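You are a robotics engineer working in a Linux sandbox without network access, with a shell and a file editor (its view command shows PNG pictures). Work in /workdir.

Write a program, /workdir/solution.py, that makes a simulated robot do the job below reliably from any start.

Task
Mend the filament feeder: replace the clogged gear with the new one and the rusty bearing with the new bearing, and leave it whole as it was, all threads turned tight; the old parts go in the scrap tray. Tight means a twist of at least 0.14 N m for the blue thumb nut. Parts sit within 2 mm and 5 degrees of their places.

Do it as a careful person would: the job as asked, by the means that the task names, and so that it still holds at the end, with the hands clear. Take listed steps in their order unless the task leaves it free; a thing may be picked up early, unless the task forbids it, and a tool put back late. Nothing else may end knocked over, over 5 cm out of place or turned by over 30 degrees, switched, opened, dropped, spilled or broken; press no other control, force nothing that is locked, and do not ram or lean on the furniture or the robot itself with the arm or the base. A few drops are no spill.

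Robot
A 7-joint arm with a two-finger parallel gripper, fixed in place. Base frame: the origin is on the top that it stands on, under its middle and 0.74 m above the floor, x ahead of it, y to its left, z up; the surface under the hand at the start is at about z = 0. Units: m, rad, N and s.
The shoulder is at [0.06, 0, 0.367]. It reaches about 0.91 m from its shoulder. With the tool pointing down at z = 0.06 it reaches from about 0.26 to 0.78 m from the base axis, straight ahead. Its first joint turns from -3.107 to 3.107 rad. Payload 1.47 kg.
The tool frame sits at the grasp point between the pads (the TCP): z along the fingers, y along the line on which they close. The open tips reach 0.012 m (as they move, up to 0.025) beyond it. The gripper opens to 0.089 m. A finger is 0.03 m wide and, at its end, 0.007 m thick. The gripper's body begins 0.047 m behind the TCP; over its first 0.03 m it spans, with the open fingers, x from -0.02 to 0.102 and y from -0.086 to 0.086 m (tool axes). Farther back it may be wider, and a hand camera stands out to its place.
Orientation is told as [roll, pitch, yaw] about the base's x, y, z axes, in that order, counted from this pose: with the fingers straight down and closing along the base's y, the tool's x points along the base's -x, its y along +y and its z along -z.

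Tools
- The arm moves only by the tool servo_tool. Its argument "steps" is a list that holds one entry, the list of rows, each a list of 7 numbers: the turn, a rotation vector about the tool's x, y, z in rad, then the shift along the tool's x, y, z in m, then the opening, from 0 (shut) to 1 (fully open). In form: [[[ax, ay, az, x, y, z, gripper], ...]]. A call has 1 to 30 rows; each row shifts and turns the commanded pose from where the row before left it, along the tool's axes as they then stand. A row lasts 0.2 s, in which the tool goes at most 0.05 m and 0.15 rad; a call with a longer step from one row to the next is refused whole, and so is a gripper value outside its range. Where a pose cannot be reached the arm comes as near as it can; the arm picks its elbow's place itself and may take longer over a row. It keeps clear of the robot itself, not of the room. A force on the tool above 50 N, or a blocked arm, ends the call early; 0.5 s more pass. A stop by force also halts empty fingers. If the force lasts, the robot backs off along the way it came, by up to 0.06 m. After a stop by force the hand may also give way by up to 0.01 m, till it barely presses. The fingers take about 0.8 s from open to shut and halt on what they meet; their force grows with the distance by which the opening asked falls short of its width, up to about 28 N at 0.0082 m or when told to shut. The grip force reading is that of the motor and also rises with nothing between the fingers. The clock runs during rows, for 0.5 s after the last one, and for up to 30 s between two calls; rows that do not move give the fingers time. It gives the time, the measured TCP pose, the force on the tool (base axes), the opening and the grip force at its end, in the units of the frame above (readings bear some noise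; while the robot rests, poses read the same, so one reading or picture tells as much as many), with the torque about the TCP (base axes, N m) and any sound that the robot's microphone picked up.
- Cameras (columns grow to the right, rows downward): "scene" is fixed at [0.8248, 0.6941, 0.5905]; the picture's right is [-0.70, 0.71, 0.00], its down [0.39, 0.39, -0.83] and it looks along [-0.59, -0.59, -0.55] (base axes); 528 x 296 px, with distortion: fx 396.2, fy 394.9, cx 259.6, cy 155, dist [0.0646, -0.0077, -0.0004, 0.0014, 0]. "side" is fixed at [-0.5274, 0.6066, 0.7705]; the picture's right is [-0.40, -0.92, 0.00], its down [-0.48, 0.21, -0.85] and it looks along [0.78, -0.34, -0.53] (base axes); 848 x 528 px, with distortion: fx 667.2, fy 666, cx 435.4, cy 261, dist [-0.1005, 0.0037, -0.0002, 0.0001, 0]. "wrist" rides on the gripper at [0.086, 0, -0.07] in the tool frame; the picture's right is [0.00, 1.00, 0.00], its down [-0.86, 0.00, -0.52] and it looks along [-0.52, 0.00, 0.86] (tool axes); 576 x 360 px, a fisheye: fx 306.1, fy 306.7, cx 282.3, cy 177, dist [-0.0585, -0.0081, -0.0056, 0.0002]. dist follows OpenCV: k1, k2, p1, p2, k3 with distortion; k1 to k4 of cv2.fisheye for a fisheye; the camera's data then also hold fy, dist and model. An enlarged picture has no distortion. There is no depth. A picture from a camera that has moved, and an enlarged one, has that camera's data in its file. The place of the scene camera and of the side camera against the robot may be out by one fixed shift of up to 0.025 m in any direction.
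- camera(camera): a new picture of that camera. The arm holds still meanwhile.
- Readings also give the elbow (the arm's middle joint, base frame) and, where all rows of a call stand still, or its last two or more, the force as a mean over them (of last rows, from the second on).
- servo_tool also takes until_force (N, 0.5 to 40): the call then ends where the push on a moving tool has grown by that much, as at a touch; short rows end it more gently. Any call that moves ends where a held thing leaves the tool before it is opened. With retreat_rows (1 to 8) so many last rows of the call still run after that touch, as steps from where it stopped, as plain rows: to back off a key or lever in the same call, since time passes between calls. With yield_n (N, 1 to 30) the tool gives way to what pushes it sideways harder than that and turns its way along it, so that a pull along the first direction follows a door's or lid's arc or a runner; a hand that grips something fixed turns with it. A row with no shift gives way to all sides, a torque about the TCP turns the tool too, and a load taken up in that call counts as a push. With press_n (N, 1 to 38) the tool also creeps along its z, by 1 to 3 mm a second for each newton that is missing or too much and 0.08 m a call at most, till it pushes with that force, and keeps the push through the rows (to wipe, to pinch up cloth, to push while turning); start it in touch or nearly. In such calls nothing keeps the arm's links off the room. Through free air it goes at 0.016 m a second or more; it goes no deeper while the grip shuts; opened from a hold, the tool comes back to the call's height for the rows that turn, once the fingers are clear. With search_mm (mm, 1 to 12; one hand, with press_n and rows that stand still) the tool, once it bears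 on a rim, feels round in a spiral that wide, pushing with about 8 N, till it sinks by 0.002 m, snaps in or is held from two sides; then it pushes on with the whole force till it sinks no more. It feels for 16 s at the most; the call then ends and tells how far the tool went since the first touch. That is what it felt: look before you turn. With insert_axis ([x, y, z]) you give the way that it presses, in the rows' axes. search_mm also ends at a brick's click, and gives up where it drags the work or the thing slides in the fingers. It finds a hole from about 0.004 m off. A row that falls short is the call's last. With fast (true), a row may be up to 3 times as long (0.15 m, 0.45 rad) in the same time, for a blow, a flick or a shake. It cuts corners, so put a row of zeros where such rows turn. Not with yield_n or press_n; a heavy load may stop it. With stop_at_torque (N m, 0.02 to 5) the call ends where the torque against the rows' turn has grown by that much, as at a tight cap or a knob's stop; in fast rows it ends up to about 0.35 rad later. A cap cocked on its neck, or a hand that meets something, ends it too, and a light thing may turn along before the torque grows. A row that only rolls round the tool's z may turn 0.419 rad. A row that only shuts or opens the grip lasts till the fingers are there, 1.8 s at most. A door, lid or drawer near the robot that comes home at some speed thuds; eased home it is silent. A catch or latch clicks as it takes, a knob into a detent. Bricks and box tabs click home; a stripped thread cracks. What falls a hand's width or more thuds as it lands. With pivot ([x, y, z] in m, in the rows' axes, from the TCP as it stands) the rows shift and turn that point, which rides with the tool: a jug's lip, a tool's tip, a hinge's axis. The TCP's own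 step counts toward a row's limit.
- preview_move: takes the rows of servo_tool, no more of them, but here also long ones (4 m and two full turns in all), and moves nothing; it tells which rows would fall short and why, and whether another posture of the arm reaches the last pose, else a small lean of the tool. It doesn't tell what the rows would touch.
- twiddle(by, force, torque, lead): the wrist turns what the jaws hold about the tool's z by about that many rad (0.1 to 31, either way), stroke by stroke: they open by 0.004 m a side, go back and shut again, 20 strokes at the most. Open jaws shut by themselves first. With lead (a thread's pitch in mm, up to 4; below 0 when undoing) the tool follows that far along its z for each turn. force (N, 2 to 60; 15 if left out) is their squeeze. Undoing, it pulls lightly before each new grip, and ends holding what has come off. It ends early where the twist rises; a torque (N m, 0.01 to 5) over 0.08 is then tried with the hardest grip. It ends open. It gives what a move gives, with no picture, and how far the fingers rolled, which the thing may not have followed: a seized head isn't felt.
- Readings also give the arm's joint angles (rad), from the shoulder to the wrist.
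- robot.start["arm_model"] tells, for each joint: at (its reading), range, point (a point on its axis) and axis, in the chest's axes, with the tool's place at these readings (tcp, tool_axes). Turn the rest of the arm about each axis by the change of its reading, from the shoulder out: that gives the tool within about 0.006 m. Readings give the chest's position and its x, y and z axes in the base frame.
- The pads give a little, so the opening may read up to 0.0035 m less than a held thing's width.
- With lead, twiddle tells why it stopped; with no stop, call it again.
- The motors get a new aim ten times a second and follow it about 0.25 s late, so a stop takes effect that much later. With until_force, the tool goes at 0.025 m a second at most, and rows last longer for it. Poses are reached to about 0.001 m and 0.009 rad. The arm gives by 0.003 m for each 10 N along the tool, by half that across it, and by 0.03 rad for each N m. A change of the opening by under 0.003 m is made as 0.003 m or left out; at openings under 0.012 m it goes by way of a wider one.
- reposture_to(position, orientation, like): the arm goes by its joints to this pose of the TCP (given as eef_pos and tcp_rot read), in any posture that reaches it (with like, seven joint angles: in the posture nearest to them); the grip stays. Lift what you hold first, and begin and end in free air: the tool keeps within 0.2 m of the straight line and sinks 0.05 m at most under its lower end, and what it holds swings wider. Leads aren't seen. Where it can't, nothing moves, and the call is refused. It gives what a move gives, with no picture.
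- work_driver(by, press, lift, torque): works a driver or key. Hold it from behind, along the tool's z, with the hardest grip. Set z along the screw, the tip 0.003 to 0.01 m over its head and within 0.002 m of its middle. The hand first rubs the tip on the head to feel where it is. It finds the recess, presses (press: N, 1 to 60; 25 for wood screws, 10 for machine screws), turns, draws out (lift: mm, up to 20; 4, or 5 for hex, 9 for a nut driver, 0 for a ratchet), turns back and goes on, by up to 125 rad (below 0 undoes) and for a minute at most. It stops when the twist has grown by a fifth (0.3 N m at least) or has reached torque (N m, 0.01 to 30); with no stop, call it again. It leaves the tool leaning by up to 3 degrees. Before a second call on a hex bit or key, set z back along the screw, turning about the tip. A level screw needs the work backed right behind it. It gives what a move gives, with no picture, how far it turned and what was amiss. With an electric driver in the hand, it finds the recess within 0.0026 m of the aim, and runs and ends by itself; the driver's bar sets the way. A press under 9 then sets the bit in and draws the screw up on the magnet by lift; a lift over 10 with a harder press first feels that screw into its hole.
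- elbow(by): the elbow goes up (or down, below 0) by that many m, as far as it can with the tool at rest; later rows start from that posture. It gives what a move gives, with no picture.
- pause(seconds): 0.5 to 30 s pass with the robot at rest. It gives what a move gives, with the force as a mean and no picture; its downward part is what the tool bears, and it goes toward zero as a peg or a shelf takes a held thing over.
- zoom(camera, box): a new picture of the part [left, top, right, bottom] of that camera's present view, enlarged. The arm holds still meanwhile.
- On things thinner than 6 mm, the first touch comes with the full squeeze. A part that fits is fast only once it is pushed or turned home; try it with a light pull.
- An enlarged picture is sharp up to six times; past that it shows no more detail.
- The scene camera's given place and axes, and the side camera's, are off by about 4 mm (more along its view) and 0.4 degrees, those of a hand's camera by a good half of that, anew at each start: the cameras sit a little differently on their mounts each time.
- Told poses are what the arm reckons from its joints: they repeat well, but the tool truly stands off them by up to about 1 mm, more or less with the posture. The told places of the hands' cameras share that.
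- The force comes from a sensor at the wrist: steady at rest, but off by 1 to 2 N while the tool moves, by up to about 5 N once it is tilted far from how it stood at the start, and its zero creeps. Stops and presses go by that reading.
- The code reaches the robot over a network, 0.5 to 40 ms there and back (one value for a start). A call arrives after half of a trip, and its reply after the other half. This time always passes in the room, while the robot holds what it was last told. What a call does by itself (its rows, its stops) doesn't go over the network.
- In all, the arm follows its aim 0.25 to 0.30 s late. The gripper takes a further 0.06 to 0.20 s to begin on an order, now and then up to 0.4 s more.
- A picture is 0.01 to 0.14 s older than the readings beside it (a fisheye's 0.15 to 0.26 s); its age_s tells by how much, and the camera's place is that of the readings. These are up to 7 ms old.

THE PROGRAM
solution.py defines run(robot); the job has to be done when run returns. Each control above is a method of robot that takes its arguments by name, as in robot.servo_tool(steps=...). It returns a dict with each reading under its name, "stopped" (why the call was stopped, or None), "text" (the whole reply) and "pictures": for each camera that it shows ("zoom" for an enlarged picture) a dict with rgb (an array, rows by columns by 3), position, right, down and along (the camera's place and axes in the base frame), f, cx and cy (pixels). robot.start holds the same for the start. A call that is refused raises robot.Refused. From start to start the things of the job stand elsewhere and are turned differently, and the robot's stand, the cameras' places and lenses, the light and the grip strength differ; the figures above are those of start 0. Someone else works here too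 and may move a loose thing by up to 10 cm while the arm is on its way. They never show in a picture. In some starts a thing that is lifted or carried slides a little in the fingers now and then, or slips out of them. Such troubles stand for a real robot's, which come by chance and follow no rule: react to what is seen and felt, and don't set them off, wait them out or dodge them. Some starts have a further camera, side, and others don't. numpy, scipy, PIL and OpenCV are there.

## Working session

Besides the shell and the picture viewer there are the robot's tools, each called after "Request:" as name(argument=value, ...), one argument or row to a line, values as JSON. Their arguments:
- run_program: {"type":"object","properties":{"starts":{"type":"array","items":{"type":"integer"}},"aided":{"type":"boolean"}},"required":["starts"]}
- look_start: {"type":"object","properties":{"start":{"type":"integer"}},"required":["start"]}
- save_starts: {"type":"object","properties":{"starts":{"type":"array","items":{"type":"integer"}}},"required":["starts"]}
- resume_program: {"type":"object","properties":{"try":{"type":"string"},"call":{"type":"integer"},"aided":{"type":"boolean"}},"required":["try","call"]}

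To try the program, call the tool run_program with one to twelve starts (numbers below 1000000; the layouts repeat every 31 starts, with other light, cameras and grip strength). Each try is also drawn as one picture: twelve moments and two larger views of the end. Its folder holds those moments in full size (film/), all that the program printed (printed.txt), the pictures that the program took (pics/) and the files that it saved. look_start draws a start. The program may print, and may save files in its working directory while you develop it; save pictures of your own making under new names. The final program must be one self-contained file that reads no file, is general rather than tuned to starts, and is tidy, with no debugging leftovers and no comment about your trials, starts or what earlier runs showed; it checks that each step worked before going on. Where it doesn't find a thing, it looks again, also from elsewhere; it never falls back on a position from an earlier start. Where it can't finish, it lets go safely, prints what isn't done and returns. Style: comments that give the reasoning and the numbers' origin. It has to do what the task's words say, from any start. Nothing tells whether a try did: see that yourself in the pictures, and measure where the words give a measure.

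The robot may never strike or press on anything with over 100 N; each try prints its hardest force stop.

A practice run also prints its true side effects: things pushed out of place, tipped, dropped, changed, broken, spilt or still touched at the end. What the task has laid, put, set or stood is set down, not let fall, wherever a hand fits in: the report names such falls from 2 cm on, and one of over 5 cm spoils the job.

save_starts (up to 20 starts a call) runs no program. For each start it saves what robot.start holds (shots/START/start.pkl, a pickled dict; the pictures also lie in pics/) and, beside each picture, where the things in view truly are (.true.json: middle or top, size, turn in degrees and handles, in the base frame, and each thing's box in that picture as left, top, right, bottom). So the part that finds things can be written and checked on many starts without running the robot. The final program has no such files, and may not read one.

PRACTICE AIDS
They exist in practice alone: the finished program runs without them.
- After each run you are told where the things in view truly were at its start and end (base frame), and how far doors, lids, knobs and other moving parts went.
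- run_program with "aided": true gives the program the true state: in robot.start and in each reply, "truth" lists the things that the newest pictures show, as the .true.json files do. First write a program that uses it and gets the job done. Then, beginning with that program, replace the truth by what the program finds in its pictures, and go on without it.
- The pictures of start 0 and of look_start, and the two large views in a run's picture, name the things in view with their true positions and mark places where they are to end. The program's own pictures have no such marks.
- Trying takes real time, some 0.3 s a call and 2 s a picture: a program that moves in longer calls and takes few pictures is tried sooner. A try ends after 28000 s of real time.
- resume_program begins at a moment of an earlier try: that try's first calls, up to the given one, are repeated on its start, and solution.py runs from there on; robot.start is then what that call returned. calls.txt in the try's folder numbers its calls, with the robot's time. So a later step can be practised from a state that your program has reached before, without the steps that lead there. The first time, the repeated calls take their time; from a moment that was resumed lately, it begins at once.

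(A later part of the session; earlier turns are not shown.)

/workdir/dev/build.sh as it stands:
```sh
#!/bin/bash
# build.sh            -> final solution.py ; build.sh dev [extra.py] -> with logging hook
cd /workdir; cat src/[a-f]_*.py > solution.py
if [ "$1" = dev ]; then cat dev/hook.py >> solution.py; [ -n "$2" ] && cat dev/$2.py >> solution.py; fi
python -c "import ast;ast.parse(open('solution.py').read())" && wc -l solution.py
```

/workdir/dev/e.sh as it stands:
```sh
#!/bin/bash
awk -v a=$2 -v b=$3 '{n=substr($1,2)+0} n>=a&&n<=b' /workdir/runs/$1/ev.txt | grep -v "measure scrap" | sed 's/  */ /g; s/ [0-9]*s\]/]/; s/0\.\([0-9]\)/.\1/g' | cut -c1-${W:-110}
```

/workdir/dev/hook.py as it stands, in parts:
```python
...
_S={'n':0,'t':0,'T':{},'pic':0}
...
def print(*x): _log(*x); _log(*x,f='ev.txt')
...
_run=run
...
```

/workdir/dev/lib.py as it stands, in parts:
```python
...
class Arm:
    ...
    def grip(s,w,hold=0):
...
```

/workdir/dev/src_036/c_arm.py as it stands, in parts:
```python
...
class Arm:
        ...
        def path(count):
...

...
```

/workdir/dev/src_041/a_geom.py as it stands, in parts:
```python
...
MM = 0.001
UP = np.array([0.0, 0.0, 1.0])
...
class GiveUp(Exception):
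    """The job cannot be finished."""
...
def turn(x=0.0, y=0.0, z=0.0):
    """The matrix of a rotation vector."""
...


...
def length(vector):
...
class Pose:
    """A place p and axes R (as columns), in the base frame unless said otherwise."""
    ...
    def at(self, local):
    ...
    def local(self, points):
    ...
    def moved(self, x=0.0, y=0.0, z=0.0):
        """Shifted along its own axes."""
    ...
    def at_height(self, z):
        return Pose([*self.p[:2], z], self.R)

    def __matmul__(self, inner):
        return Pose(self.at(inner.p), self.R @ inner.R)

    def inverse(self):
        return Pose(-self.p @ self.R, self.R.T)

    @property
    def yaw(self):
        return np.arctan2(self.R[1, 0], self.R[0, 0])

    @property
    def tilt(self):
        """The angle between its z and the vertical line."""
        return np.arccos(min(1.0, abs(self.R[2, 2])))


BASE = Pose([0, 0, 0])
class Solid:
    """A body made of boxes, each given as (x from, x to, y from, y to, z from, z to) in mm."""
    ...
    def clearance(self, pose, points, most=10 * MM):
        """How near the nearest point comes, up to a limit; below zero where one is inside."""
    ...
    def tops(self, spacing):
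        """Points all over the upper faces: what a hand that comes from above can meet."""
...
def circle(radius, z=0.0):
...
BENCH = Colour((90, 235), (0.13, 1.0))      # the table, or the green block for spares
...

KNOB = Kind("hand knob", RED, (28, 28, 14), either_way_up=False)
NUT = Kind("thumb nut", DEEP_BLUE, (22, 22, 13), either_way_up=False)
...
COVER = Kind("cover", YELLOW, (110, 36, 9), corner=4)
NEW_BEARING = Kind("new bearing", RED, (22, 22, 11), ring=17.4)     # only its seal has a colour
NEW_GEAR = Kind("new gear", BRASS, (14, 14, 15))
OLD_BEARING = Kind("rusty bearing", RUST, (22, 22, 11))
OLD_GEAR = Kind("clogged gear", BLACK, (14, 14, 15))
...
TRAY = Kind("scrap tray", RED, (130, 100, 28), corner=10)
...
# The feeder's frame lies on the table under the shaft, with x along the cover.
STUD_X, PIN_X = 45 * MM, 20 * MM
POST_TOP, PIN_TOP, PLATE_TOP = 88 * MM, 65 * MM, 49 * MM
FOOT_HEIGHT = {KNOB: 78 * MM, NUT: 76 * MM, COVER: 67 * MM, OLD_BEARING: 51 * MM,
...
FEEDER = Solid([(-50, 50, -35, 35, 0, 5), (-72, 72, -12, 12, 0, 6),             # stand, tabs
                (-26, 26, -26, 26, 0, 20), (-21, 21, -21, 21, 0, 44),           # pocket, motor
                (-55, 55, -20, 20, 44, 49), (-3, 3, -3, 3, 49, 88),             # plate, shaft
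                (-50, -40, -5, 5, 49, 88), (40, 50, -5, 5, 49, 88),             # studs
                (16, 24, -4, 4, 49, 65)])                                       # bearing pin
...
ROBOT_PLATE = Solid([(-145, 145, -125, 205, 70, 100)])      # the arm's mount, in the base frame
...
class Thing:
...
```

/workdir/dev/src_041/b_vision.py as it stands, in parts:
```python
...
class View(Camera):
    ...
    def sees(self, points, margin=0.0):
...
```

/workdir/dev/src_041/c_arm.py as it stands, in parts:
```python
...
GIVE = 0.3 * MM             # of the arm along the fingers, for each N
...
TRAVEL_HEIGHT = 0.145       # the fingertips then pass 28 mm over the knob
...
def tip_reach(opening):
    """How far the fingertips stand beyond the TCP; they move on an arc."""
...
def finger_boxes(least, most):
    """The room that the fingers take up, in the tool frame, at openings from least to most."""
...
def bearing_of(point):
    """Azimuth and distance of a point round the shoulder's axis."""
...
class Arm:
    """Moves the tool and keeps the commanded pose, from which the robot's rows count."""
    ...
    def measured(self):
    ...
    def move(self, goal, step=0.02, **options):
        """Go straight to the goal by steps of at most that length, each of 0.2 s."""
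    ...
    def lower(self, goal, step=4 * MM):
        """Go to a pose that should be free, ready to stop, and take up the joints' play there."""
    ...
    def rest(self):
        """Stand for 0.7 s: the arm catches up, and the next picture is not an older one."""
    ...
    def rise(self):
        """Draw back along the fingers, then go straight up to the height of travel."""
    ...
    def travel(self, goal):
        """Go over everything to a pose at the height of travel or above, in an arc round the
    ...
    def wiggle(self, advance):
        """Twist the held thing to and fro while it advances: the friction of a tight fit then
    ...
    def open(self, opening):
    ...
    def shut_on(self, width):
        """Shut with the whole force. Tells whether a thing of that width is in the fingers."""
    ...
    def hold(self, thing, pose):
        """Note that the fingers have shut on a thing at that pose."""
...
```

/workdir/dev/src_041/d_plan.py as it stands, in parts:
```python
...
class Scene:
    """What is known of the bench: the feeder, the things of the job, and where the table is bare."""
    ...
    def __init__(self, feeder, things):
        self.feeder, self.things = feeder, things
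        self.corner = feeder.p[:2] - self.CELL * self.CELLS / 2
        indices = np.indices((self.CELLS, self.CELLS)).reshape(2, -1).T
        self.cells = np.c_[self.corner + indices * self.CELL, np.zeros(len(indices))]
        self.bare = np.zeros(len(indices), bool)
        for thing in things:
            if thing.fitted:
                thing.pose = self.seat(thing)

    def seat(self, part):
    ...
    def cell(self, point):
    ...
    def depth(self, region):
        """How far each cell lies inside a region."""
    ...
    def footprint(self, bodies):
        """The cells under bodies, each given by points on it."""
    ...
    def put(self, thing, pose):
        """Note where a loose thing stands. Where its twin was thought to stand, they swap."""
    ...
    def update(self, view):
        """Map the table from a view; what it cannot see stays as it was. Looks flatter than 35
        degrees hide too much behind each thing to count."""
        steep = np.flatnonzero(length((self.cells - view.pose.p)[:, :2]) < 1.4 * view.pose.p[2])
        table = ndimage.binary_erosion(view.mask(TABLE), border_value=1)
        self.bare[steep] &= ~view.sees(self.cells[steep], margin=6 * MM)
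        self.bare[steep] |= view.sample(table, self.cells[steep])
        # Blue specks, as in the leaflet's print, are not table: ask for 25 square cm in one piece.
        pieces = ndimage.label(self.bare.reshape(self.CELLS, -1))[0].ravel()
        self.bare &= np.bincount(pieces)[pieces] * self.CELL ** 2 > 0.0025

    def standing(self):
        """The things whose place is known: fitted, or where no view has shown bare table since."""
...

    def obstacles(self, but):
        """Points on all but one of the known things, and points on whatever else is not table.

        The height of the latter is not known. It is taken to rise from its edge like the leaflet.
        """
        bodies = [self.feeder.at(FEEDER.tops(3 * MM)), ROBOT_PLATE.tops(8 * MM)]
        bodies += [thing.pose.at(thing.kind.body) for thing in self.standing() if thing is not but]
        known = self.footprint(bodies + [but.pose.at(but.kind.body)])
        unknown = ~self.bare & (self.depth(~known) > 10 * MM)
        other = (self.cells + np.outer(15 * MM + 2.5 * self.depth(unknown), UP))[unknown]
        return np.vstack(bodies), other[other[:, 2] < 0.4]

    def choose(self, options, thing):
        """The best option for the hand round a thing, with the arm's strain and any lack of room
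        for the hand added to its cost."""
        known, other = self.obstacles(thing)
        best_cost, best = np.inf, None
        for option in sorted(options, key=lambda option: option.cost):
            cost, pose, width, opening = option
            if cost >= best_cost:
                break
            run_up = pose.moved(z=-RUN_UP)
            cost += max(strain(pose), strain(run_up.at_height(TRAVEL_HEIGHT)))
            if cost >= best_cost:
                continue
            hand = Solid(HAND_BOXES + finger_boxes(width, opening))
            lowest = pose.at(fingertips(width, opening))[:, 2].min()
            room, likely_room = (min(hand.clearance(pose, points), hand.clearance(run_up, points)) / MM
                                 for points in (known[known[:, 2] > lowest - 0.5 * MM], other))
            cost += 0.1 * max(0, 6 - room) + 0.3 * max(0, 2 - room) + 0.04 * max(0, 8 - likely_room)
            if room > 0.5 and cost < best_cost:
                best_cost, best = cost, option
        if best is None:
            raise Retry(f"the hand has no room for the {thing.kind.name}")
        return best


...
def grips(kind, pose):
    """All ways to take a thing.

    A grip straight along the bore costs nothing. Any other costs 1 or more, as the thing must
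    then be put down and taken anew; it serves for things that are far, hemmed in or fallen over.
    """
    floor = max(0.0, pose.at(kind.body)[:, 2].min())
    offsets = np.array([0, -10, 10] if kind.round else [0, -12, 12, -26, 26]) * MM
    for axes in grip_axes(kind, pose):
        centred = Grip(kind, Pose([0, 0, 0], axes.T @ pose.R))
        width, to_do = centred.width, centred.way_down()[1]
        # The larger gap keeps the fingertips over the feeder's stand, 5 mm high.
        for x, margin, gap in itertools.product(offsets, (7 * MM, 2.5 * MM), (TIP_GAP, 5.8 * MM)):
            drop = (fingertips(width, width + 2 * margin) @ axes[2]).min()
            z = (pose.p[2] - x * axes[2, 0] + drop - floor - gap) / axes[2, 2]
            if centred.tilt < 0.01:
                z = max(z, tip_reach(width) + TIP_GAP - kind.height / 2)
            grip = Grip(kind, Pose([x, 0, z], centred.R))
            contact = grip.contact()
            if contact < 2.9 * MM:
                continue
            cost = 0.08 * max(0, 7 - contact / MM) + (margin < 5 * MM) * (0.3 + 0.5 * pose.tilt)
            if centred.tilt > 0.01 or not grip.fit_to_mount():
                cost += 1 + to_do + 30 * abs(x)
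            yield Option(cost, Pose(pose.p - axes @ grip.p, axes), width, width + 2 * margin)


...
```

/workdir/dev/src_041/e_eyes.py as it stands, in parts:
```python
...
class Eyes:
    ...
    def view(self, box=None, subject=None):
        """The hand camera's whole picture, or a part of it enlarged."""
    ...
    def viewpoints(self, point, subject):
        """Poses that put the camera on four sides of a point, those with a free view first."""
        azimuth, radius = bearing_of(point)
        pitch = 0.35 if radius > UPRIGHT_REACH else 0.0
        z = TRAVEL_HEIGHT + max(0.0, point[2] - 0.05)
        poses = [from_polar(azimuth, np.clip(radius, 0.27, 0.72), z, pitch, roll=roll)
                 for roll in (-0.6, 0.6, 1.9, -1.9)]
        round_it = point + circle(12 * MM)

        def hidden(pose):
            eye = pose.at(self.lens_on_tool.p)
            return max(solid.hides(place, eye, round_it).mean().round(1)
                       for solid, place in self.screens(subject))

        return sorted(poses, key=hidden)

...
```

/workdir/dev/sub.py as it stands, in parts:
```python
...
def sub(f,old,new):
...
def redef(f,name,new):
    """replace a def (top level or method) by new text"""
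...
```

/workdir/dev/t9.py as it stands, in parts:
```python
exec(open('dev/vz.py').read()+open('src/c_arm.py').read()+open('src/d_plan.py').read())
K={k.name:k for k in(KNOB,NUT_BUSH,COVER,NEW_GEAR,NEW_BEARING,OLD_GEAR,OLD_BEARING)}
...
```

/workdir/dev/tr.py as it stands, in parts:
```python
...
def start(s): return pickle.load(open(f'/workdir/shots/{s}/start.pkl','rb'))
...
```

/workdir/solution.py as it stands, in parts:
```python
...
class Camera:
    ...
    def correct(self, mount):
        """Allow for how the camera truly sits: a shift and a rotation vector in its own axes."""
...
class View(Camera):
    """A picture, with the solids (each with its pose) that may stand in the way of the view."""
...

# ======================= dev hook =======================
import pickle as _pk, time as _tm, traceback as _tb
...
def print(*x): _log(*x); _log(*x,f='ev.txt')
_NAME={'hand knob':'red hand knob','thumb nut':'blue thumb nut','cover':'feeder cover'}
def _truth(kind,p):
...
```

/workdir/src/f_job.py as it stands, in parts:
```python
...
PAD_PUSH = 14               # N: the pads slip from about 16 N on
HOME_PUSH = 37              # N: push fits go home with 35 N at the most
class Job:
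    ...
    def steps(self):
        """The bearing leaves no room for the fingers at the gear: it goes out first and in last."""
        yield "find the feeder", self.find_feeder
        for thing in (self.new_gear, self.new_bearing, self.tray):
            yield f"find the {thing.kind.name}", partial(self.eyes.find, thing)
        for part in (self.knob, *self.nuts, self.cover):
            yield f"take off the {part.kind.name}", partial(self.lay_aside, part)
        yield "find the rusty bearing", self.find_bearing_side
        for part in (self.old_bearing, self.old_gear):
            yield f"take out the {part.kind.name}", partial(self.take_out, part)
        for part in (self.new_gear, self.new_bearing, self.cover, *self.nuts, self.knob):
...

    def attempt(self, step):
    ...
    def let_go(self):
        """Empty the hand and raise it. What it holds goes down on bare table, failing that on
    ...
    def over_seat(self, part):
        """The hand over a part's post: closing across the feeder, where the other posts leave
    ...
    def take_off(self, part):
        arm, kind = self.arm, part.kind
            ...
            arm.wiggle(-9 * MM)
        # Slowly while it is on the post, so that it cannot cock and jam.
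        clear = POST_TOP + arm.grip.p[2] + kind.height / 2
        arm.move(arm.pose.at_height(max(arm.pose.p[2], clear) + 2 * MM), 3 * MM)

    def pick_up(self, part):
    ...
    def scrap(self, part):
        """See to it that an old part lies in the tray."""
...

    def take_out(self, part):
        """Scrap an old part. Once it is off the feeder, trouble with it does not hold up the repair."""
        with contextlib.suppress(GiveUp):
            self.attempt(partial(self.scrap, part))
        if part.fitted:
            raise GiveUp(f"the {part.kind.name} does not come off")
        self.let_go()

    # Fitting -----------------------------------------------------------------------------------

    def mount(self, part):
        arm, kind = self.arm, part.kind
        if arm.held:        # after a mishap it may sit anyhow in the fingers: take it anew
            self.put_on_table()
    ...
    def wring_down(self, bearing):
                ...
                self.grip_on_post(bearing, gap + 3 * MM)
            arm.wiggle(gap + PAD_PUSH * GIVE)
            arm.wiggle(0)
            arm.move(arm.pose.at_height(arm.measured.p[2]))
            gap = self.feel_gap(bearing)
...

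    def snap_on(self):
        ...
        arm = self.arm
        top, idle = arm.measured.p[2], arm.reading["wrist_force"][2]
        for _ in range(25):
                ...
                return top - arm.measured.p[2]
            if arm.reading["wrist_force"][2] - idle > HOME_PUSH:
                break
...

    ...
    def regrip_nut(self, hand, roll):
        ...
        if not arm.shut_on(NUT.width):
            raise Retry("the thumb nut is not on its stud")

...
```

View /workdir/v/a.png

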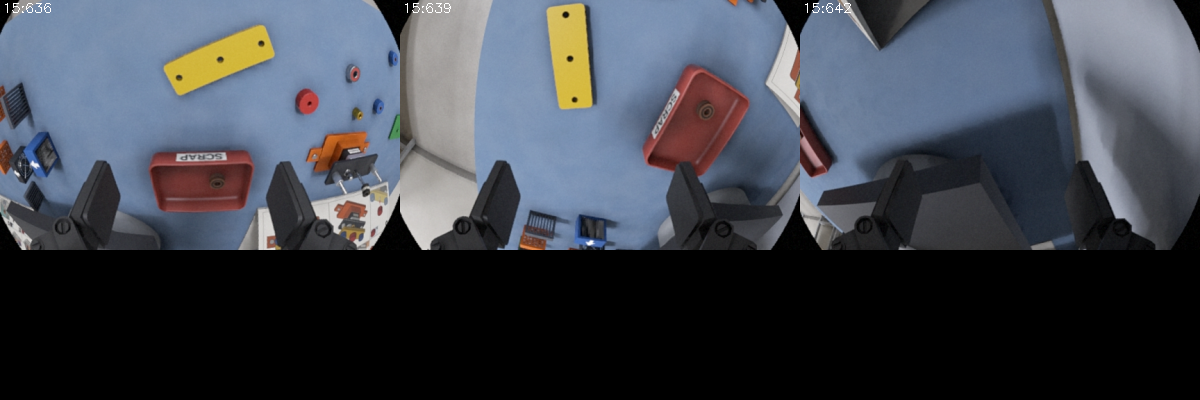

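```bash
cd /workdir && dev/e.sh 042_start8 400 900 | sed 's/measure clogged gear/m/; s/choose clogged gear/c/; s/ NONE/-/' | tr '\n' ' ' | cut -c1-3500; echo; awk '{n=substr($1,2)+0} n>=400&&n<=900' runs/042_start8/log.txt | python -c "
import sys,re
for l in sys.stdin:
    m=re.search(r'F=\[(.*?)\]',l)
    if m and max(abs(float(x)) for x in m[1].split(','))>2.5: print(l[:130].rstrip())
" | head
```

```text
[400] DROP clogged gear hand [ 38. -5. 145.] -> [-18. -49. 7.] tilt 90 [400] Again: the clogged gear left the fingers. [427] m [ .309 -.13 .008]- [444] m [ .253 -.173 .008]- [459] m [.248 .103 .008]- [473] m [ .253 -.175 .008]- [490] m [ .254 -.174 .008]- [496] m [ .432 -.121 .008]- [510] m [ .254 -.176 .007]- [533] m [ .255 -.173 .008] tilt 41/90 err [1.1 .7 3.8] [545] m [ .254 -.173 .011] tilt 41/90 err [1.1 .7 4.1] [545] c [ .27 .04 -.2 .1 1.04] 14 28 .3s [557] Again: the fingers missed the clogged gear. [583] m [ .254 -.173 .011] tilt 0/90 err [.5 .4 .5] [595] m [ .251 -.173 .008] tilt 0/90 err [.3 .2 .5] [595] c [ .26 .03 -0. -0. .84] 14 28 .3s [601] Again: something is in the way of the hand. [625] m [ .251 -.173 .008]- [639] m [ .25 -.171 .008] tilt 0/90 err [.6 .3 .5] [649] m [ .434 -.124 .008]- [662] m [-.002 -.151 .008]- [668] m [-.153 -.29 .008]- [700] m [ .378 -.182 .008]- [720] m [ .377 -.18 .008]- [726] m [ .741 -.133 .008]- [747] m [-.156 -.141 .008]- [764] m [ .209 -.113 .008]- [776] m [ .738 -.134 .008]- [790] m [ .453 -.123 .008]- [802] m [ .252 -.173 .008] tilt 0/90 err [.6 .4 .5] [802] c [ .26 .03 -0. -0. -1.95] 14 28 .4s [812] Again: something is in the way of the hand. [836] m [ .252 -.173 .008]- [850] m [ .25 -.171 .008] tilt 79/90 err [1.3 1.4 .8] [862] m [ .252 -.172 .008]- [876] m [ .252 -.171 .008]- [884] m [ .434 -.116 .008]- [896] m [ .252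 -.168 .008] tilt 87/90 err [.8 1.5 1.1] [896] c [ .26 .03 -.15 -.38 1.19] 14 28 .1s 

[445 658s] f2<travel<t2 14  p=[0.2974,0.1301,0.147] r=[-0.005,0.012,-2.044] F=[0.1,-3.0,2.7] o=0.0888 Mz=-0.15 e=-31,15
[556 828s] f2<rest<shut_on 1  p=[0.2606,-0.1749,0.037] r=[0.22,-0.017,1.393] F=[-0.9,-0.3,3.1] o=0.0 Mz=-0.01 e=139,-8
[557 829s] f2<shut_on<pick_up 3  p=[0.2605,-0.1749,0.037] r=[0.22,-0.017,1.393] F=[-1.0,-0.4,3.1] o=0.0 Mz=-0.01 e=139,-8
```

```bash
cd /workdir && dev/e.sh 042_start19 430 480| cut -c1-100; dev/e.sh 042_start19 1560 1930 | grep -v NONE| cut -c1-100; dev/e.sh 042_start23 504 770 | cut -c1-100; dev/e.sh 042_start15 929 1060 | cut -c1-100
```

```text
[430] DROP clogged gear hand [ 89. 29. 145.] -> [76. 22. 8.] tilt 0
[430] Again: the clogged gear left the fingers.
[448] measure clogged gear [ .41 -.147 .008] tilt 0/0 err [ .3 -1.3 -.5]
[460] measure clogged gear [ .397 -.155 .008] tilt 0/0 err [ .2 -1.4 -.5]
[460] Again: the hand has no room for the clogged gear.
[1574] measure clogged gear [ .397 -.155 .008] tilt 0/0 err [ 0. -1.6 -.5]
[1586] measure clogged gear [ .397 -.156 .008] tilt 0/0 err [ .3 -1.4 -.5]
[1586] Again: the hand has no room for the clogged gear.
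[1608] measure clogged gear [ .397 -.155 .008] tilt 0/0 err [ .3 -1.5 -.5]
[1620] measure clogged gear [ .397 -.155 .008] tilt 17/0 err [-.3 -2.7 .7]
[1620] choose clogged gear [ .38 .03 -.45 .04 .56] 14 28 16.2s
[1628] Again: something is in the way of the hand.
[1653] measure clogged gear [ .397 -.157 .009] tilt 11/0 err [ .1 -2.2 .1]
[1665] measure clogged gear [ .397 -.156 .008] tilt 12/0 err [ .1 -2.3 .3]
[1665] choose clogged gear [ .39 .03 -.29 .07 .41] 14 28 22.0s
[1675] Again: something is in the way of the hand.
[1700] measure clogged gear [ .397 -.156 .008] tilt 0/0 err [ .4 -1.6 -.5]
[1792] measure clogged gear [ .397 -.156 .008] tilt 0/0 err [ .3 -1.6 -.5]
[1792] Again: the hand has no room for the clogged gear.
[1814] measure clogged gear [ .397 -.156 .008] tilt 14/0 err [ 0. -2.4 .5]
[1903] measure clogged gear [ .397 -.156 .009] tilt 14/0 err [-.1 -2.5 .5]
[1903] choose clogged gear [ .36 .04 .06 .17 -.93] 14 28 2.1s
[1913] choose clogged gear [ .4 .04 -0. -0. -0. ] 14 24 .1s
[1924] The feeder is mended and the old parts are in the scrap tray.
[504] DROP new bearing hand [129. -53. 155.] -> [128. -55. 10.] tilt 180
[504] Again: the new bearing left the fingers.
[518] measure new bearing [.251 .228 .006] tilt 3/180 err [-.1 .2 -.7]
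[518] choose new bearing [ .3 .03 -.02 .05 .98] 22 36 .3s
[524] Again: something is in the way of the hand.
[539] measure new bearing [.252 .23 .009] tilt 2/180 err [-.2 .3 -.6]
[539] choose new bearing [ .3 .03 -.04 .02 -2.09] 22 36 .3s
[545] Again: something is in the way of the hand.
[563] measure new bearing [.356 .2 .054] NONE
[579] measure new bearing [.358 .087 .015] NONE
[599] measure new bearing [.428 .202 .054] NONE
[640] measure new bearing [.366 .086 .015] NONE
[652] measure new bearing [.403 .199 .054] NONE
[666] measure new bearing [.368 .083 .015] NONE
[682] measure new bearing [.362 .085 .015] NONE
[690] measure new bearing [.337 .176 .081] NONE
[711] measure new bearing [.252 .23 .009] tilt 3/180 err [-.1 .2 -.8]
[711] choose new bearing [ .3 .03 -.02 .05 .97] 22 36 2.6s
[717] Again: something is in the way of the hand.
[732] measure new bearing [.252 .23 .009] tilt 2/180 err [-.1 .4 -.6]
[732] choose new bearing [ .3 .03 -.01 .04 -2.14] 22 36 3.2s
[738] Again: something is in the way of the hand.
[752] measure new bearing [.252 .23 .009] tilt 2/180 err [-.2 .3 -.7]
[752] choose new bearing [ .31 .03 -.32 -.18 .61] 22 36 4.8s
[762] Again: the new bearing needs a straighter grip.
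[764] choose new bearing [ .49 .03 -.18 .3 -1. ] 22 32 .1s
[929] DROP new gear hand [ 20. -78. 145.] -> [ -1. -73. 8.] tilt 0
[929] Again: the new gear left the fingers.
[937] measure new gear [ .303 -.416 .008] tilt 0/0 err [ 5.1 11.4 -.5]
[937] choose new gear [ .48 .03 -0. -0. 0. ] 14 28 .1s
[943] Again: something is in the way of the hand.
[951] measure new gear [ .302 -.419 .008] tilt 0/0 err [ 4.9 11.5 -.5]
[951] choose new gear [ .48 .03 -0. -0. -.52] 14 28 .0s
[957] Again: something is in the way of the hand.
[975] measure new gear [ .354 -.402 .017] NONE
[987] measure new gear [ .231 -.391 .083] NONE
[1001] measure new gear [ .351 -.4 .016] NONE
[1015] measure new gear [ .234 -.383 .083] NONE
[1029] measure new gear [ .245 -.215 .017] NONE
[1035] measure new gear [ .358 -.404 .017] NONE
[1055] measure new gear [ .346 -.401 .017] NONE
```

```bash
cd /workdir && cat dev/sub.py dev/vz.py | head -60; cat dev/o6.py | head -40
```

```text
import re
def sub(f,old,new):
    f='/workdir/src/'+f if '/' not in f else f
    s=open(f).read(); assert s.count(old)==1,(f,s.count(old),old[:60]); open(f,'w').write(s.replace(old,new))
def redef(f,name,new):
    """replace a def (top level or method) by new text"""
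    f='/workdir/src/'+f; s=open(f).read()
    m=list(re.finditer(r'^( *)def '+name+r'\(',s,re.M)); assert len(m)==1,(name,len(m)); m=m[0]; ind=len(m.group(1))
    e=re.search(r'\n+(?= {0,%d}[^\s])|\n*\Z'%ind,s[m.end():])
    a,b=s[:m.start()],s[m.end()+e.start():]
    open(f,'w').write(a+new.strip('\n')+b if new else a+b.lstrip('\n'))
import sys,time,glob,pickle;sys.path.insert(0,'dev')
exec(open('src/a_geom.py').read()+open('src/b_vision.py').read())
np.set_printoptions(suppress=True,linewidth=200)
def L(f): return pickle.load(open(f,'rb'))
def crop(p,v,X,rad,colour,kind=None,pose=None,S=200):
    u=v.project(X)[0];h=int(rad*v.focal[0]/v.pose.local(np.array(X))[2]);k=S/(2*h)
    M=np.array([[k,0,S/2-k*u[0]],[0,k,S/2-k*u[1]]])
    im=cv2.warpAffine(p['rgb'][...,::-1].copy(),M,(S,S),flags=cv2.INTER_CUBIC);im=(255*(im/255)**.75).astype(np.uint8)
    m=cv2.warpAffine(v.mask(colour).astype(np.uint8),M,(S,S),flags=0)
    cv2.drawContours(im,cv2.findContours(m,cv2.RETR_LIST,1)[0],-1,(0,255,0),1)
    if pose is not None:
        q=v.project(kind.coloured_points(pose,v.pose.p))@M[:,:2].T+M[:,2]
        for x in q[::2]: cv2.circle(im,tuple(x.round().astype(int)),0,(255,255,255),2)
    return im
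def mont(ims,C):
    while len(ims)%C: ims.append(ims[0]*0)
    cv2.imwrite('v/a.png',np.vstack([np.hstack(ims[i:i+C]) for i in range(0,len(ims),C)]))

def H(f):
    p=L(f); p['rgb']=cv2.imdecode(p['rgb'],1)[...,::-1].copy(); return p
def V(p):
    v=View(p)
    if 'mount' in p: v.correct(p['mount'])
    return v
def ov(p,colour=None,S=380):
    im=p['rgb'][...,::-1].copy(); im=(255*(im/255)**.8).astype(np.uint8)
    if colour is not None:
        cv2.drawContours(im,cv2.findContours(V(p).mask(colour).astype(np.uint8),cv2.RETR_LIST,1)[0],-1,(0,255,0),1)
    return cv2.resize(im,(S,S*im.shape[0]//im.shape[1]),interpolation=cv2.INTER_AREA)
# replay measure() of old parts through agreed_pose, and shows_in_tray
import sys
exec(open('dev/o2.py').read().split('def one')[0])
class S:
    def may_lie_at(s,*a): return True
E=Eyes.__new__(Eyes);E.scene=S()
def VT(p,name,TT):
    v=VV(p)
    for t in p['truth'] or []:
        if 'centre' in t: TT[t['name']]=t
    for t in TT.values():
        k=KINDS.get({b:a for a,b in NAME.items()}.get(t['name'],t['name']))
        if k and t['name']!=name: v.screens.append((k.solid,Pose(t['centre'],turn(z=np.radians(t['yaw'])))))
    return v
def one(d):
    out=[];pics=[];TT={};ok=0;sh=0
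    for l in open(d+'/log.txt'):
        m=re.match(r'\[(\d+) \d+s\] (.*)',l)
        if not m: continue
        n,t=int(m[1]),m[2]
        if t.startswith('zoom zoom<shows'):
            p=H(f'{d}/p{n:04d}.pkl');c=VT(p,'',TT).on_level([288,288],.01)[0]
            T=min((TT[k] for k in('clogged gear','rusty bearing') if k in TT),key=lambda t:length(t['centre']-c),default=dict(centre=[0,0,0]));pl=np.array(T['centre'])
            if length(pl-c)<.02:
                v=VT(p,T['name'],TT);r=[len(v.outlines(k,pl,.012)) for k in KINDS[T['name']].looks];sh+=1
                if not any(r): out.append(f"{d[5:]} {n} SHOWS {T['name']} {r}")
        if t.startswith('zoom zoom<measure') and 'feeder' not in t: pics.append(n)
        m=re.match(r'measure (.*?) \[(.*?)\] (.*)',t)
        if m:
            kind=KINDS[m[1]];place=np.array(m[2].split(),float);pp,pics=pics,[];place[2]=max(place[2],kind.height/2)
            if kind not in (OLD_GEAR,OLD_BEARING) or len(out)>11: continue
            vs=[VT(H(f'{d}/p{i:04d}.pkl'),kind.name,TT) for i in pp];T=TT.get(kind.name,dict(tilt=-1,centre=[0,0,0]));t0=time.process_time()
            P=E.agreed_pose(Thing(kind),place,vs);near=T and length((T['centre']-place)[:2])<.035
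            if P or near: out.append(f"{d[5:]} {n} {kind.name} {len(vs)}v {'' if near else 'FALSE'} "+(f"tilt {np.degrees(P.tilt):.0f}/{T['tilt']} err {(P.p-T['centre'])*1000}" if P else 'NONE')+f' {time.process_time()-t0:.0f}s')
    return out+[f'shows {sh}']*0
from multiprocessing import Pool
print('\n'.join(sum(Pool(2).map(one,[d for a in sys.argv[1:] for d in sorted(glob.glob(f'runs/{a}*'))]),[])))
```

```bash
cd /workdir && python - <<'E'
import sys;sys.path.insert(0,'dev')
from sub import *
redef('d_plan.py','may_lie_at','''
    def bodies(self, but=None):
        """Points on the feeder, on the arm's mount and on each thing whose place is known."""
        return [self.feeder.at(FEEDER.tops(3 * MM)), ROBOT_PLATE.tops(8 * MM)] + [
            thing.pose.at(thing.kind.body) for thing in self.standing() if thing is not but]

    def unknown_heights(self):
        """For each cell, the height of what is neither table nor a known thing. The pictures do
        not tell it, so it is taken to rise from its edge as steeply as the leaflet does."""
        unknown = ~self.bare & (self.depth(~self.footprint(self.bodies())) > 10 * MM)
        return unknown * (15 * MM + 2.5 * self.depth(unknown))

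    def open_way(self, point):
        """How far the hand gets from the feeder towards a point, at the height of travel, before
        the camera, 0.1 m from the fingers, might meet something unknown."""
        room = self.depth(self.unknown_heights() < TRAVEL_HEIGHT)
        way = np.linspace([*self.feeder.p[:2], point[2]], point)
        free = (room[self.cell(way)] > 0.12) | (length(way - way[0]) < FEEDER_RADIUS)
        return way[np.logical_and.accumulate(free)][-1]

    def may_lie_at(self, point, kind, view):
        """Whether something that a view shows there is within reach and on the bench, the feeder
        or the tray. The leaflet pictures every part, and the hand must not go there for them."""
        if not (0.14 < bearing_of(point)[1] < 0.85 and -0.03 < point[2] < 0.12
                and length(point - self.open_way(point)) < 0.08 + kind.length):
            return False
        trays = [thing.pose for thing in self.things if thing.kind is TRAY and thing.pose]
        return (length((point - self.feeder.p)[:2]) < FEEDER_RADIUS + kind.length / 2
                or any(TRAY.solid.clearance(tray, point * [[1, 1, 0]]) < 9 * MM for tray in trays)
                or view.share(BENCH, point + circle(kind.length / 2 + 15 * MM)) > 0.5)
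''')
redef('d_plan.py','obstacles','')
sub('d_plan.py',"""        known, other = self.obstacles(thing)
""","""        known, heights = np.vstack(self.bodies(but=thing)), self.unknown_heights()
        other = (self.cells + np.outer(heights, UP))[(0 < heights) & (heights < 0.4)]
""")
sub('a_geom.py',"STUD_X, PIN_X = 45 * MM, 20 * MM\n","STUD_X, PIN_X, FEEDER_RADIUS = 45 * MM, 20 * MM, 80 * MM\n")
sub('e_eyes.py',"""        azimuth, radius = bearing_of(point)
        pitch = 0.35""","""        azimuth, radius = bearing_of(self.scene.open_way(point))
        pitch = 0.35""")
sub('d_plan.py',"""    floor = max(0.0, pose.at(kind.body)[:, 2].min())
""","""    floor = max(0.0, pose.at(kind.body)[:, 2].min())
    if floor > 2 * MM:      # not the table, so its height is only as good as the pictures
        floor += 1.5 * MM
""")
sub('f_job.py',"""            arm.wiggle(gap + PAD_PUSH * GIVE)
            arm.wiggle(0)
""","""            idle = arm.push
            for share in (1 / 3, 1 / 3, 1 / 3, 0):      # by parts, so that a jam is felt in time
                if arm.push - idle < PAD_PUSH + 3:
                    arm.wiggle(share * (gap + PAD_PUSH * GIVE))
""")
sub('f_job.py','top, idle = arm.measured.p[2], arm.reading["wrist_force"][2]','top, idle = arm.measured.p[2], arm.push')
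sub('f_job.py','if arm.reading["wrist_force"][2] - idle > HOME_PUSH','if arm.push - idle > HOME_PUSH')
sub('c_arm.py',"""    @property
    def twist(self):""","""    @property
    def push(self):
        return self.reading["wrist_force"][2]

    @property
    def twist(self):""")
sub('f_job.py',"""        # Slowly while it is on the post, so that it cannot cock and jam.
        clear = POST_TOP + arm.grip.p[2] + kind.height / 2
        arm.move(arm.pose.at_height(max(arm.pose.p[2], clear) + 2 * MM), 3 * MM)
""",'''        self.lift_off()

    def lift_off(self):
        """Raise the held part, slowly while it is on a post, so that it cannot cock and jam."""
        arm = self.arm
        clear = POST_TOP + arm.grip.p[2] + arm.held.kind.height / 2
        arm.move(arm.pose.at_height(max(arm.pose.p[2], clear) + 2 * MM), 3 * MM)

    def grope_for(self, gear):
        """Feel for the black gear where it does not show: on the shaft, and on the black plate to
        either side of it. Tells whether it is now in the fingers."""
        arm, width = self.arm, gear.kind.width
        for x in (0.0, STUD_X / 2 - MM, MM - STUD_X / 2):
            place = self.scene.seat(gear).moved(x=x)
            hand = Pose(place.p, self.over_seat(gear).R)
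            arm.travel(hand)
            arm.open(64 * MM)       # the plate is 40 mm wide, and the gear may overhang it
            arm.lower(hand.at_height(PLATE_TOP + 3 * MM + tip_reach(width)))
            if arm.shut_on(width):
                arm.hold(gear, place)
                self.lift_off()
                return True
            arm.open(64 * MM)
        return False
''')
redef('f_job.py','take_out','''
    def take_out(self, part):
        """Scrap an old part. One that has fallen off the feeder does not hold up the repair if it
        cannot be got at; the last steps try again."""
        if part.fitted or self.arm.held or (part.kind is OLD_GEAR and self.grope_for(part)):
            self.scrap(part)
            return
        with contextlib.suppress(GiveUp):
            self.attempt(partial(self.scrap, part))
        if part.fitted:
            raise GiveUp(f"the {part.kind.name} does not come off")
        self.let_go()
''')
E
dev/build.sh
cat > dev/o8.py <<'E'
# replay the table map of a run; report how far open_way falls short of each measured place
import sys,re,glob,pickle,time
exec(open('solution.py').read().split('# ======================= dev hook')[0])
np.set_printoptions(suppress=True,linewidth=200,precision=3)
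K={k.name:k for k in (KNOB,NUT,COVER,OLD_GEAR,OLD_BEARING,NEW_GEAR,NEW_BEARING,TRAY)}
NAME={'hand knob':'red hand knob','thumb nut':'blue thumb nut','cover':'feeder cover'}
def one(d):
    S=None;out=[];snap=None;tray=Thing(TRAY);TT={};n_ok=0
    for l in open(d+'/log.txt'):
        m=re.match(r'\[(\d+) \d+s\] (.*)',l)
        if not m: continue
        n,t=int(m[1]),m[2]
        if re.match(r'camera (overviews|measure<|spare)',t):
            p=pickle.load(open(f'{d}/p{n:04d}.pkl','rb'));p['rgb']=cv2.imdecode(p['rgb'],1)[...,::-1].copy()
            for x in p['truth'] or []:
                if 'centre' in x: TT[x['name']]=x
            if S is None: S=Scene(Pose(*p['feeder']),[tray])
            if t.startswith('camera measure') and snap is None: snap=S.bare.copy()
            g=p['opening'];sc=[(FEEDER,S.feeder),(ROBOT_PLATE,BASE),(Solid(np.array(finger_boxes(g,g))+[-2,2]*3),Pose(*p['tcp']))]
            if tray.pose: sc.append((TRAY.solid,tray.pose))
            if p['held']: sc.append((K[p['held']].solid,Pose(*p['tcp'])@Pose(*p['grip'])))
            v=View(p,sc);v.correct(p['mount']);S.update(v)
        m=re.match(r'measure (.*?) \[(.*?)\] (.*)',t)
        if m and snap is not None:
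            place=np.array(m[2].split(),float);now=S.bare;s1=length(place-S.open_way(place));S.bare=snap;s0=length(place-S.open_way(place));S.bare=now;snap=None
            if max(s0,s1)>.005: out.append(f"{n} {m[1][-7:]}{'-' if 'NONE' in m[3] else '+'}{(S.feeder.local(place)[:2]*1000).round().astype(int)} {s0*1000:.0f}>{s1*1000:.0f}")
            else: n_ok+=1
            if m[1]=='scrap tray' and 'NONE' not in m[3]: x=TT['scrap tray'];S.put(tray,Pose(x['centre'],turn(z=np.radians(x['yaw']))))
    return f"{d[5:]} ok{n_ok}: "+'; '.join(out)
from multiprocessing import Pool
print('\n'.join(Pool(2).map(one,[d for a in sys.argv[1:] for d in sorted(glob.glob(f'runs/{a}*'))])))
E
time OMP_NUM_THREADS=1 python dev/o8.py 041 042
```

```text
1701 solution.py
041_start129 ok10: 37 ew gear+[241 195] 38>44; 65 ap tray+[-130   57] 64>64; 304 ew gear+[240 194] 38>38
041_start133 ok11: 524 umb nut+[-75 -81] 5>20
041_start134 ok12: 62 ap tray+[-238  -23] 136>141
041_start135 ok10: 71 ap tray+[248  38] 169>174
041_start136 ok12: 34 ew gear+[170 -54] 66>55; 62 bearing-[  5 169] 90>86; 128 ap tray+[228  29] 136>136
041_start137 ok10: 62 ap tray+[-229  -32] 137>137
041_start142 ok9: 70 ap tray-[185  29] 92>92; 76 ap tray+[229  28] 136>136; 527 umb nut+[-17  95] 10>10
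041_start144 ok7: 34 ew gear+[ -33 -184] 19>19; 54 bearing+[-269 -178] 26>26; 68 ap tray+[212  29] 113>113; 331 ew gear+[ -34 -187] 23>15; 370 bearing+[-270 -176] 20>20; 384 bearing-[-270 -176] 20>20; 429 bearing+[-35 105] 5>9
041_start145 ok11: 34 ew gear+[-68  81] 28>24; 70 ap tray-[181  29] 86>86; 76 ap tray+[228  30] 136>136; 318 ew gear+[-70  81] 20>26; 331 ew gear-[-70  81] 26>26; 375 ew gear+[-165   84] 42>42
041_start148 ok12: 111 ap tray+[208  27] 111>111
041_start152 ok11: 70 ap tray+[206  28] 111>106
041_start154 ok12: 68 ap tray+[-84 -82] 38>38
042_start14 ok25: 68 ap tray+[205  26] 110>110; 303 umb nut+[ -63 -174] 8>8
042_start15 ok81: 62 ap tray+[205  28] 110>106; 609 ed gear-[ 254 -239] 107>107; 671 ed gear-[-111   50] 42>42; 677 ed gear-[-43  91] 23>23; 720 ed gear-[ 257 -240] 108>108
042_start16 ok43: 34 ew gear+[-149 -142] 29>0; 65 ap tray+[237  37] 151>161; 399 ed gear-[ 42 156] 82>82; 470 ed gear-[-167  130] 0>95
042_start17 ok3: 51 bearing+[ 77 -80] 32>0; 65 ap tray+[ -9 -92] 13>0
042_start19 ok93: 34 ew gear+[-256  -90] 44>0; 80 ap tray+[139  34] 64>64; 1883 ed gear-[113  94] 12>12
042_start22 ok42: 40 ew gear-[-286 -189] 168>35; 83 ap tray+[114  95] 70>70; 349 cover+[-23 147] 30>30; 494 bearing-[-132  193] 96>96; 520 bearing-[-110  189] 89>89; 636 ew gear-[-31 190] 71>79; 866 bearing+[-293 -191] 43>43; 904 bearing+[-237 -190] 31>31
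042_start23 ok35: 34 ew gear+[298 -69] 131>100; 60 bearing+[-195   59] 125>125; 80 ap tray+[-106   95] 64>64; 381 ew gear+[297 -70] 106>106; 446 ew gear+[ 290 -120] 180>180; 1218 umb nut+[100 180] 17>17; 1294 umb nut+[ 85 174] 8>4
042_start8 ok50: 65 ap tray+[226  26] 149>149; 459 ed gear-[-22 228] 112>70; 668 ed gear-[-424 -164] 74>74; 747 ed gear-[-427  -15] 70>70
real	1m4.588s
user	1m43.788s
sys	0m2.743s
```

```bash
cd /workdir && python - <<'E'
import sys;sys.path.insert(0,'dev')
from sub import *
redef('d_plan.py','open_way','''
    def clear_spot(self, point):
        """The nearest spot to a point over which the hand can roll at the height of travel: its
        camera stands out by 0.1 m."""
        cells = self.cells[self.depth(self.unknown_heights() < TRAVEL_HEIGHT) > 0.12]
        return cells[length(cells - point).argmin()]
''')
redef('d_plan.py','may_lie_at','''
    def may_lie_at(self, point, kind, view):
        """Whether something that a view shows there is within reach and on the bench, the feeder
        or the tray. The leaflet pictures every part, and the hand must not go to it or behind it."""
        distance = length((point - self.feeder.p)[:2])
        if distance > 0.45 or not 0.14 < bearing_of(point)[1] < 0.85 or not -0.03 < point[2] < 0.12:
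            return False
        way = self.cell(np.linspace(self.feeder.p, point))
        if kind is not TRAY and self.unknown_heights()[way].max() > 0.11:
            return False
        trays = [thing.pose for thing in self.things if thing.kind is TRAY and thing.pose]
        return (distance < 0.08 + kind.length / 2
                or any(TRAY.solid.clearance(tray, point * [[1, 1, 0]]) < 9 * MM for tray in trays)
                or view.share(BENCH, point + circle(kind.length / 2 + 15 * MM)) > 0.5)
''')
sub('a_geom.py',"STUD_X, PIN_X, FEEDER_RADIUS = 45 * MM, 20 * MM, 80 * MM\n","STUD_X, PIN_X = 45 * MM, 20 * MM\n")
sub('e_eyes.py',"bearing_of(self.scene.open_way(point))","bearing_of(point if subject.kind is TRAY else self.scene.clear_spot(point))")
sub('d_plan.py',"        self.bare = np.zeros(len(indices), bool)\n","        self.seen, self.bare = np.zeros((2, len(indices)), bool)\n")
sub('d_plan.py',"""        self.bare[steep] &= ~view.sees(self.cells[steep], margin=6 * MM)
""","""        in_view = view.sees(self.cells[steep], margin=6 * MM)
        self.seen[steep] |= in_view
        self.bare[steep] &= ~in_view
""")
sub('d_plan.py',"unknown = ~self.bare & (","unknown = self.seen & ~self.bare & (")
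sub('f_job.py',"(self.new_gear, self.new_bearing, self.tray):\n            yield","(self.tray, self.new_gear, self.new_bearing):\n            yield")
s=open('dev/o8.py').read()
s=s.replace("s1=length(place-S.open_way(place));S.bare=snap;s0=length(place-S.open_way(place));S.bare=now;snap=None","ns=S.seen;S.bare,S.seen=snap;s0=length((place-S.clear_spot(place))[:2]);s1=S.unknown_heights()[S.cell(np.linspace(S.feeder.p,place))].max();S.bare=now;S.seen=ns;snap=None")
s=s.replace("snap=S.bare.copy()","snap=S.bare.copy(),S.seen.copy()").replace("if max(s0,s1)>.005:","if m[1]!='scrap tray' and (s0>.015 or s1>.06):").replace("}>{","} h{")
s=s.replace("if S is None: S=Scene(Pose(*p['feeder']),[tray])","if S is None: S=Scene(Pose(*p['feeder']),[tray])\n            if not tray.pose and 'scrap tray' in TT: x=TT['scrap tray'];S.put(tray,Pose(x['centre'],turn(z=np.radians(x['yaw']))))")
s=s.replace("        m=re.match(r'measure (.*?)","        if n==642 and '2_start15' in d: t='measure clogged gear [-.153 -.157 .008] NONE'\n        m=re.match(r'measure (.*?)")
open('dev/o8.py','w').write(s)
E
dev/build.sh; time OMP_NUM_THREADS=1 python dev/o8.py 041 042
```

```text
1704 solution.py
041_start129 ok11: 304 ew gear+[240 194] 28 h40; 423 cover+[-110 -110] 0 h78
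041_start133 ok11: 397 cover+[ 90 145] 0 h67
041_start134 ok12: 392 cover+[-116   99] 1 h68
041_start135 ok9: 406 cover+[ 146 -145] 1 h68; 635 nd knob+[  1 -92] 1 h60
041_start136 ok13: 62 bearing-[  5 169] 91 h78; 494 cover+[-113 -150] 1 h71
041_start137 ok10: 378 cover+[-110  105] 1 h68
041_start142 ok11: 398 cover+[ 151 -117] 1 h71
041_start144 ok10: 34 ew gear+[ -33 -184] 19 h40; 331 ew gear+[ -34 -187] 22 h33; 392 bearing+[-304  -91] 2 h65; 466 cover+[ 109 -105] 1 h71
041_start145 ok12: 318 ew gear+[-70  81] 18 h33; 331 ew gear-[-70  81] 21 h40; 375 ew gear+[-165   84] 18 h33; 445 cover+[ 166 -124] 1 h71; 678 nd knob+[  1 -92] 1 h60
041_start148 ok11: 437 cover+[-124   90] 1 h71; 671 nd knob+[  0 -90] 1 h60
041_start152 ok11: 420 cover+[ 109 -105] 1 h71
041_start154 ok9: 393 cover+[-150   70] 0 h68; 415 cover-[-150   70] 0 h68; 423 cover+[-87 119] 2 h68; 639 nd knob+[10 90] 0 h60
042_start14 ok25: 675 cover+[ 225 -145] 1 h71; 946 nd knob+[  0 -90] 0 h60
042_start15 ok81: 609 ed gear-[ 254 -239] 75 h60; 642 ed gear-[272 378] 3 h79; 671 ed gear-[-111   50] 81 h50; 677 ed gear-[-43  91] 93 h105; 720 ed gear-[ 257 -240] 76 h60; 876 ed gear-[-25  40] 34 h0
042_start16 ok29: 399 ed gear-[ 42 156] 101 h103; 430 ed gear-[ 182 -156] 2 h65; 1287 cover+[ 126 -150] 1 h78; 1328 cover+[ 18 -82] 3 h67; 1340 cover+[ 12 -69] 2 h68; 1352 cover+[ 12 -70] 2 h65; 1364 cover+[ 12 -70] 2 h67; 1376 cover+[ 12 -70] 2 h65; 1388 cover+[ 12 -70] 2 h67; 1400 cover+[ 12 -70] 2 h67; 1412 cover+[ 12 -70] 2 h67; 1427 cover+[ 12 -70] 2 h65; 1439 cover+[ 12 -70] 2 h67; 1451 cover+[ 12 -70] 2 h67; 1463 cover+[ 12 -70] 2 h67; 1475 cover+[ 12 -70] 2 h67; 1487 cover+[ 12 -70] 2 h67; 1499 cover+[ 12 -70] 2 h67
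042_start17 ok5: 
042_start19 ok94: 294 cover+[ 156 -140] 1 h71; 1070 cover+[260 -84] 1 h78
042_start22 ok40: 40 ew gear-[-286 -189] 19 h0; 349 cover+[-23 147] 28 h78; 494 bearing-[-132  193] 58 h33; 520 bearing-[-110  189] 70 h43; 636 ew gear-[-31 190] 70 h28; 792 ew gear+[-248  155] 0 h67; 866 bearing+[-293 -191] 21 h50; 904 bearing+[-237 -190] 20 h33; 1038 cover+[-131   81] 0 h71; 1078 umb nut+[-324  -58] 1 h86
042_start23 ok38: 826 cover+[ 90 145] 0 h65; 843 cover-[ 90 145] 0 h78; 851 cover+[146 138] 2 h65; 899 cover+[98 84] 2 h78
042_start8 ok50: 459 ed gear-[-22 228] 108 h128; 668 ed gear-[-424 -164] 68 h40; 747 ed gear-[-427  -15] 67 h0; 1059 cover+[ -95 -145] 0 h67
real	0m50.979s
user	1m27.741s
sys	0m0.920s
```

```bash
cd /workdir && python - <<'E'
import sys;sys.path.insert(0,'dev')
from sub import *
sub('d_plan.py',"        self.seen, self.bare = np.zeros((2, len(indices)), bool)\n","        self.bare = np.zeros(len(indices), bool)\n")
sub('d_plan.py',"""        in_view = view.sees(self.cells[steep], margin=6 * MM)
        self.seen[steep] |= in_view
        self.bare[steep] &= ~in_view
""","""        self.bare[steep] &= ~view.sees(self.cells[steep], margin=6 * MM)
""")
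sub('d_plan.py',"unknown = self.seen & ~self.bare & (","unknown = ~self.bare & (")
s=open('dev/o8.py').read()
s=s.replace("S=Scene(Pose(*p['feeder']),[tray])","S=Scene(Pose(*p['feeder']),[tray]);S.seen=S.bare").replace("s1>.06","s1>.085")
open('dev/o8.py','w').write(s)
E
dev/build.sh; time OMP_NUM_THREADS=1 python dev/o8.py 040 041 042
```

```text
1702 solution.py
040_start25 ok29: 479 ew gear+[-322  -54] 1 h86; 869 umb nut+[-304  -51] 0 h86; 1190 nd knob+[-321  -76] 0 h95
040_start26 ok22: 
040_start29 ok21: 338 ew gear+[  0 200] 30 h43; 436 bearing+[175 -55] 20 h0
040_start4 ok25: 
041_start129 ok11: 37 ew gear+[241 195] 26 h40; 304 ew gear+[240 194] 28 h40
041_start133 ok12: 
041_start134 ok13: 
041_start135 ok11: 
041_start136 ok14: 62 bearing-[  5 169] 91 h78
041_start137 ok11: 
041_start142 ok12: 
041_start144 ok12: 34 ew gear+[ -33 -184] 19 h40; 331 ew gear+[ -34 -187] 22 h33
041_start145 ok13: 34 ew gear+[-68  81] 21 h40; 318 ew gear+[-70  81] 18 h33; 331 ew gear-[-70  81] 21 h40; 375 ew gear+[-165   84] 18 h33
041_start148 ok13: 
041_start152 ok12: 
041_start154 ok13: 
042_start14 ok27: 
042_start15 ok81: 609 ed gear-[ 254 -239] 75 h60; 642 ed gear-[272 378] 110 h140; 671 ed gear-[-111   50] 81 h50; 677 ed gear-[-43  91] 93 h105; 720 ed gear-[ 257 -240] 76 h60; 876 ed gear-[-25  40] 34 h0
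042_start16 ok45: 34 ew gear+[-149 -142] 22 h40; 399 ed gear-[ 42 156] 101 h103
042_start17 ok5: 
042_start19 ok95: 34 ew gear+[-256  -90] 42 h55
042_start22 ok42: 40 ew gear-[-286 -189] 19 h40; 349 cover+[-23 147] 28 h78; 494 bearing-[-132  193] 58 h33; 520 bearing-[-110  189] 70 h43; 636 ew gear-[-31 190] 70 h28; 866 bearing+[-293 -191] 21 h50; 904 bearing+[-237 -190] 20 h33; 1078 umb nut+[-324  -58] 1 h86
042_start23 ok42: 
042_start8 ok51: 459 ed gear-[-22 228] 113 h128; 668 ed gear-[-424 -164] 69 h40; 747 ed gear-[-427  -15] 67 h0
real	1m13.039s
user	2m2.919s
sys	0m1.673s
```

```bash
cd /workdir && cat > dev/drop2.py <<'E'

# ---- own drop of the old gear over the feeder
def _main(robot):
    rng=np.random.default_rng(int(robot.start['pictures']['wrist']['rgb'].sum()))
    travel=Arm.travel; st={'n':3}
    def t2(s,goal):
        if s.held and s.held.kind is OLD_GEAR and st['n']:
            st['n']-=1; s.rise(); F=_S['job'].scene.feeder
            x,y=[(rng.choice([-.022,.031,.012]),rng.uniform(-.012,.012)),(-.02,rng.uniform(-.01,.01)),(0,0)][st['n']]
            s.move(Pose(F.at([x,y,.145]),s.pose.R))
            if x: s.move(s.pose.at_height(.098),.005,until_force=5)
            s.opening=s.grip.width+.006
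            try: s.rest()
            finally:
                s.move(s.pose.at_height(.145)); robot.camera(camera='scene'); robot.camera(camera='wrist')
                print('DROP gear',round(x*1000),round(y*1000),'->',*(f"{(F.local(np.array(t['centre']))*1000).round()} tilt {t['tilt']}" for t in _S['T']['clogged gear']))
        travel(s,goal)
    Arm.travel=t2
    _run(robot)
E
dev/build.sh dev drop2
```

```text
1785 solution.py
```

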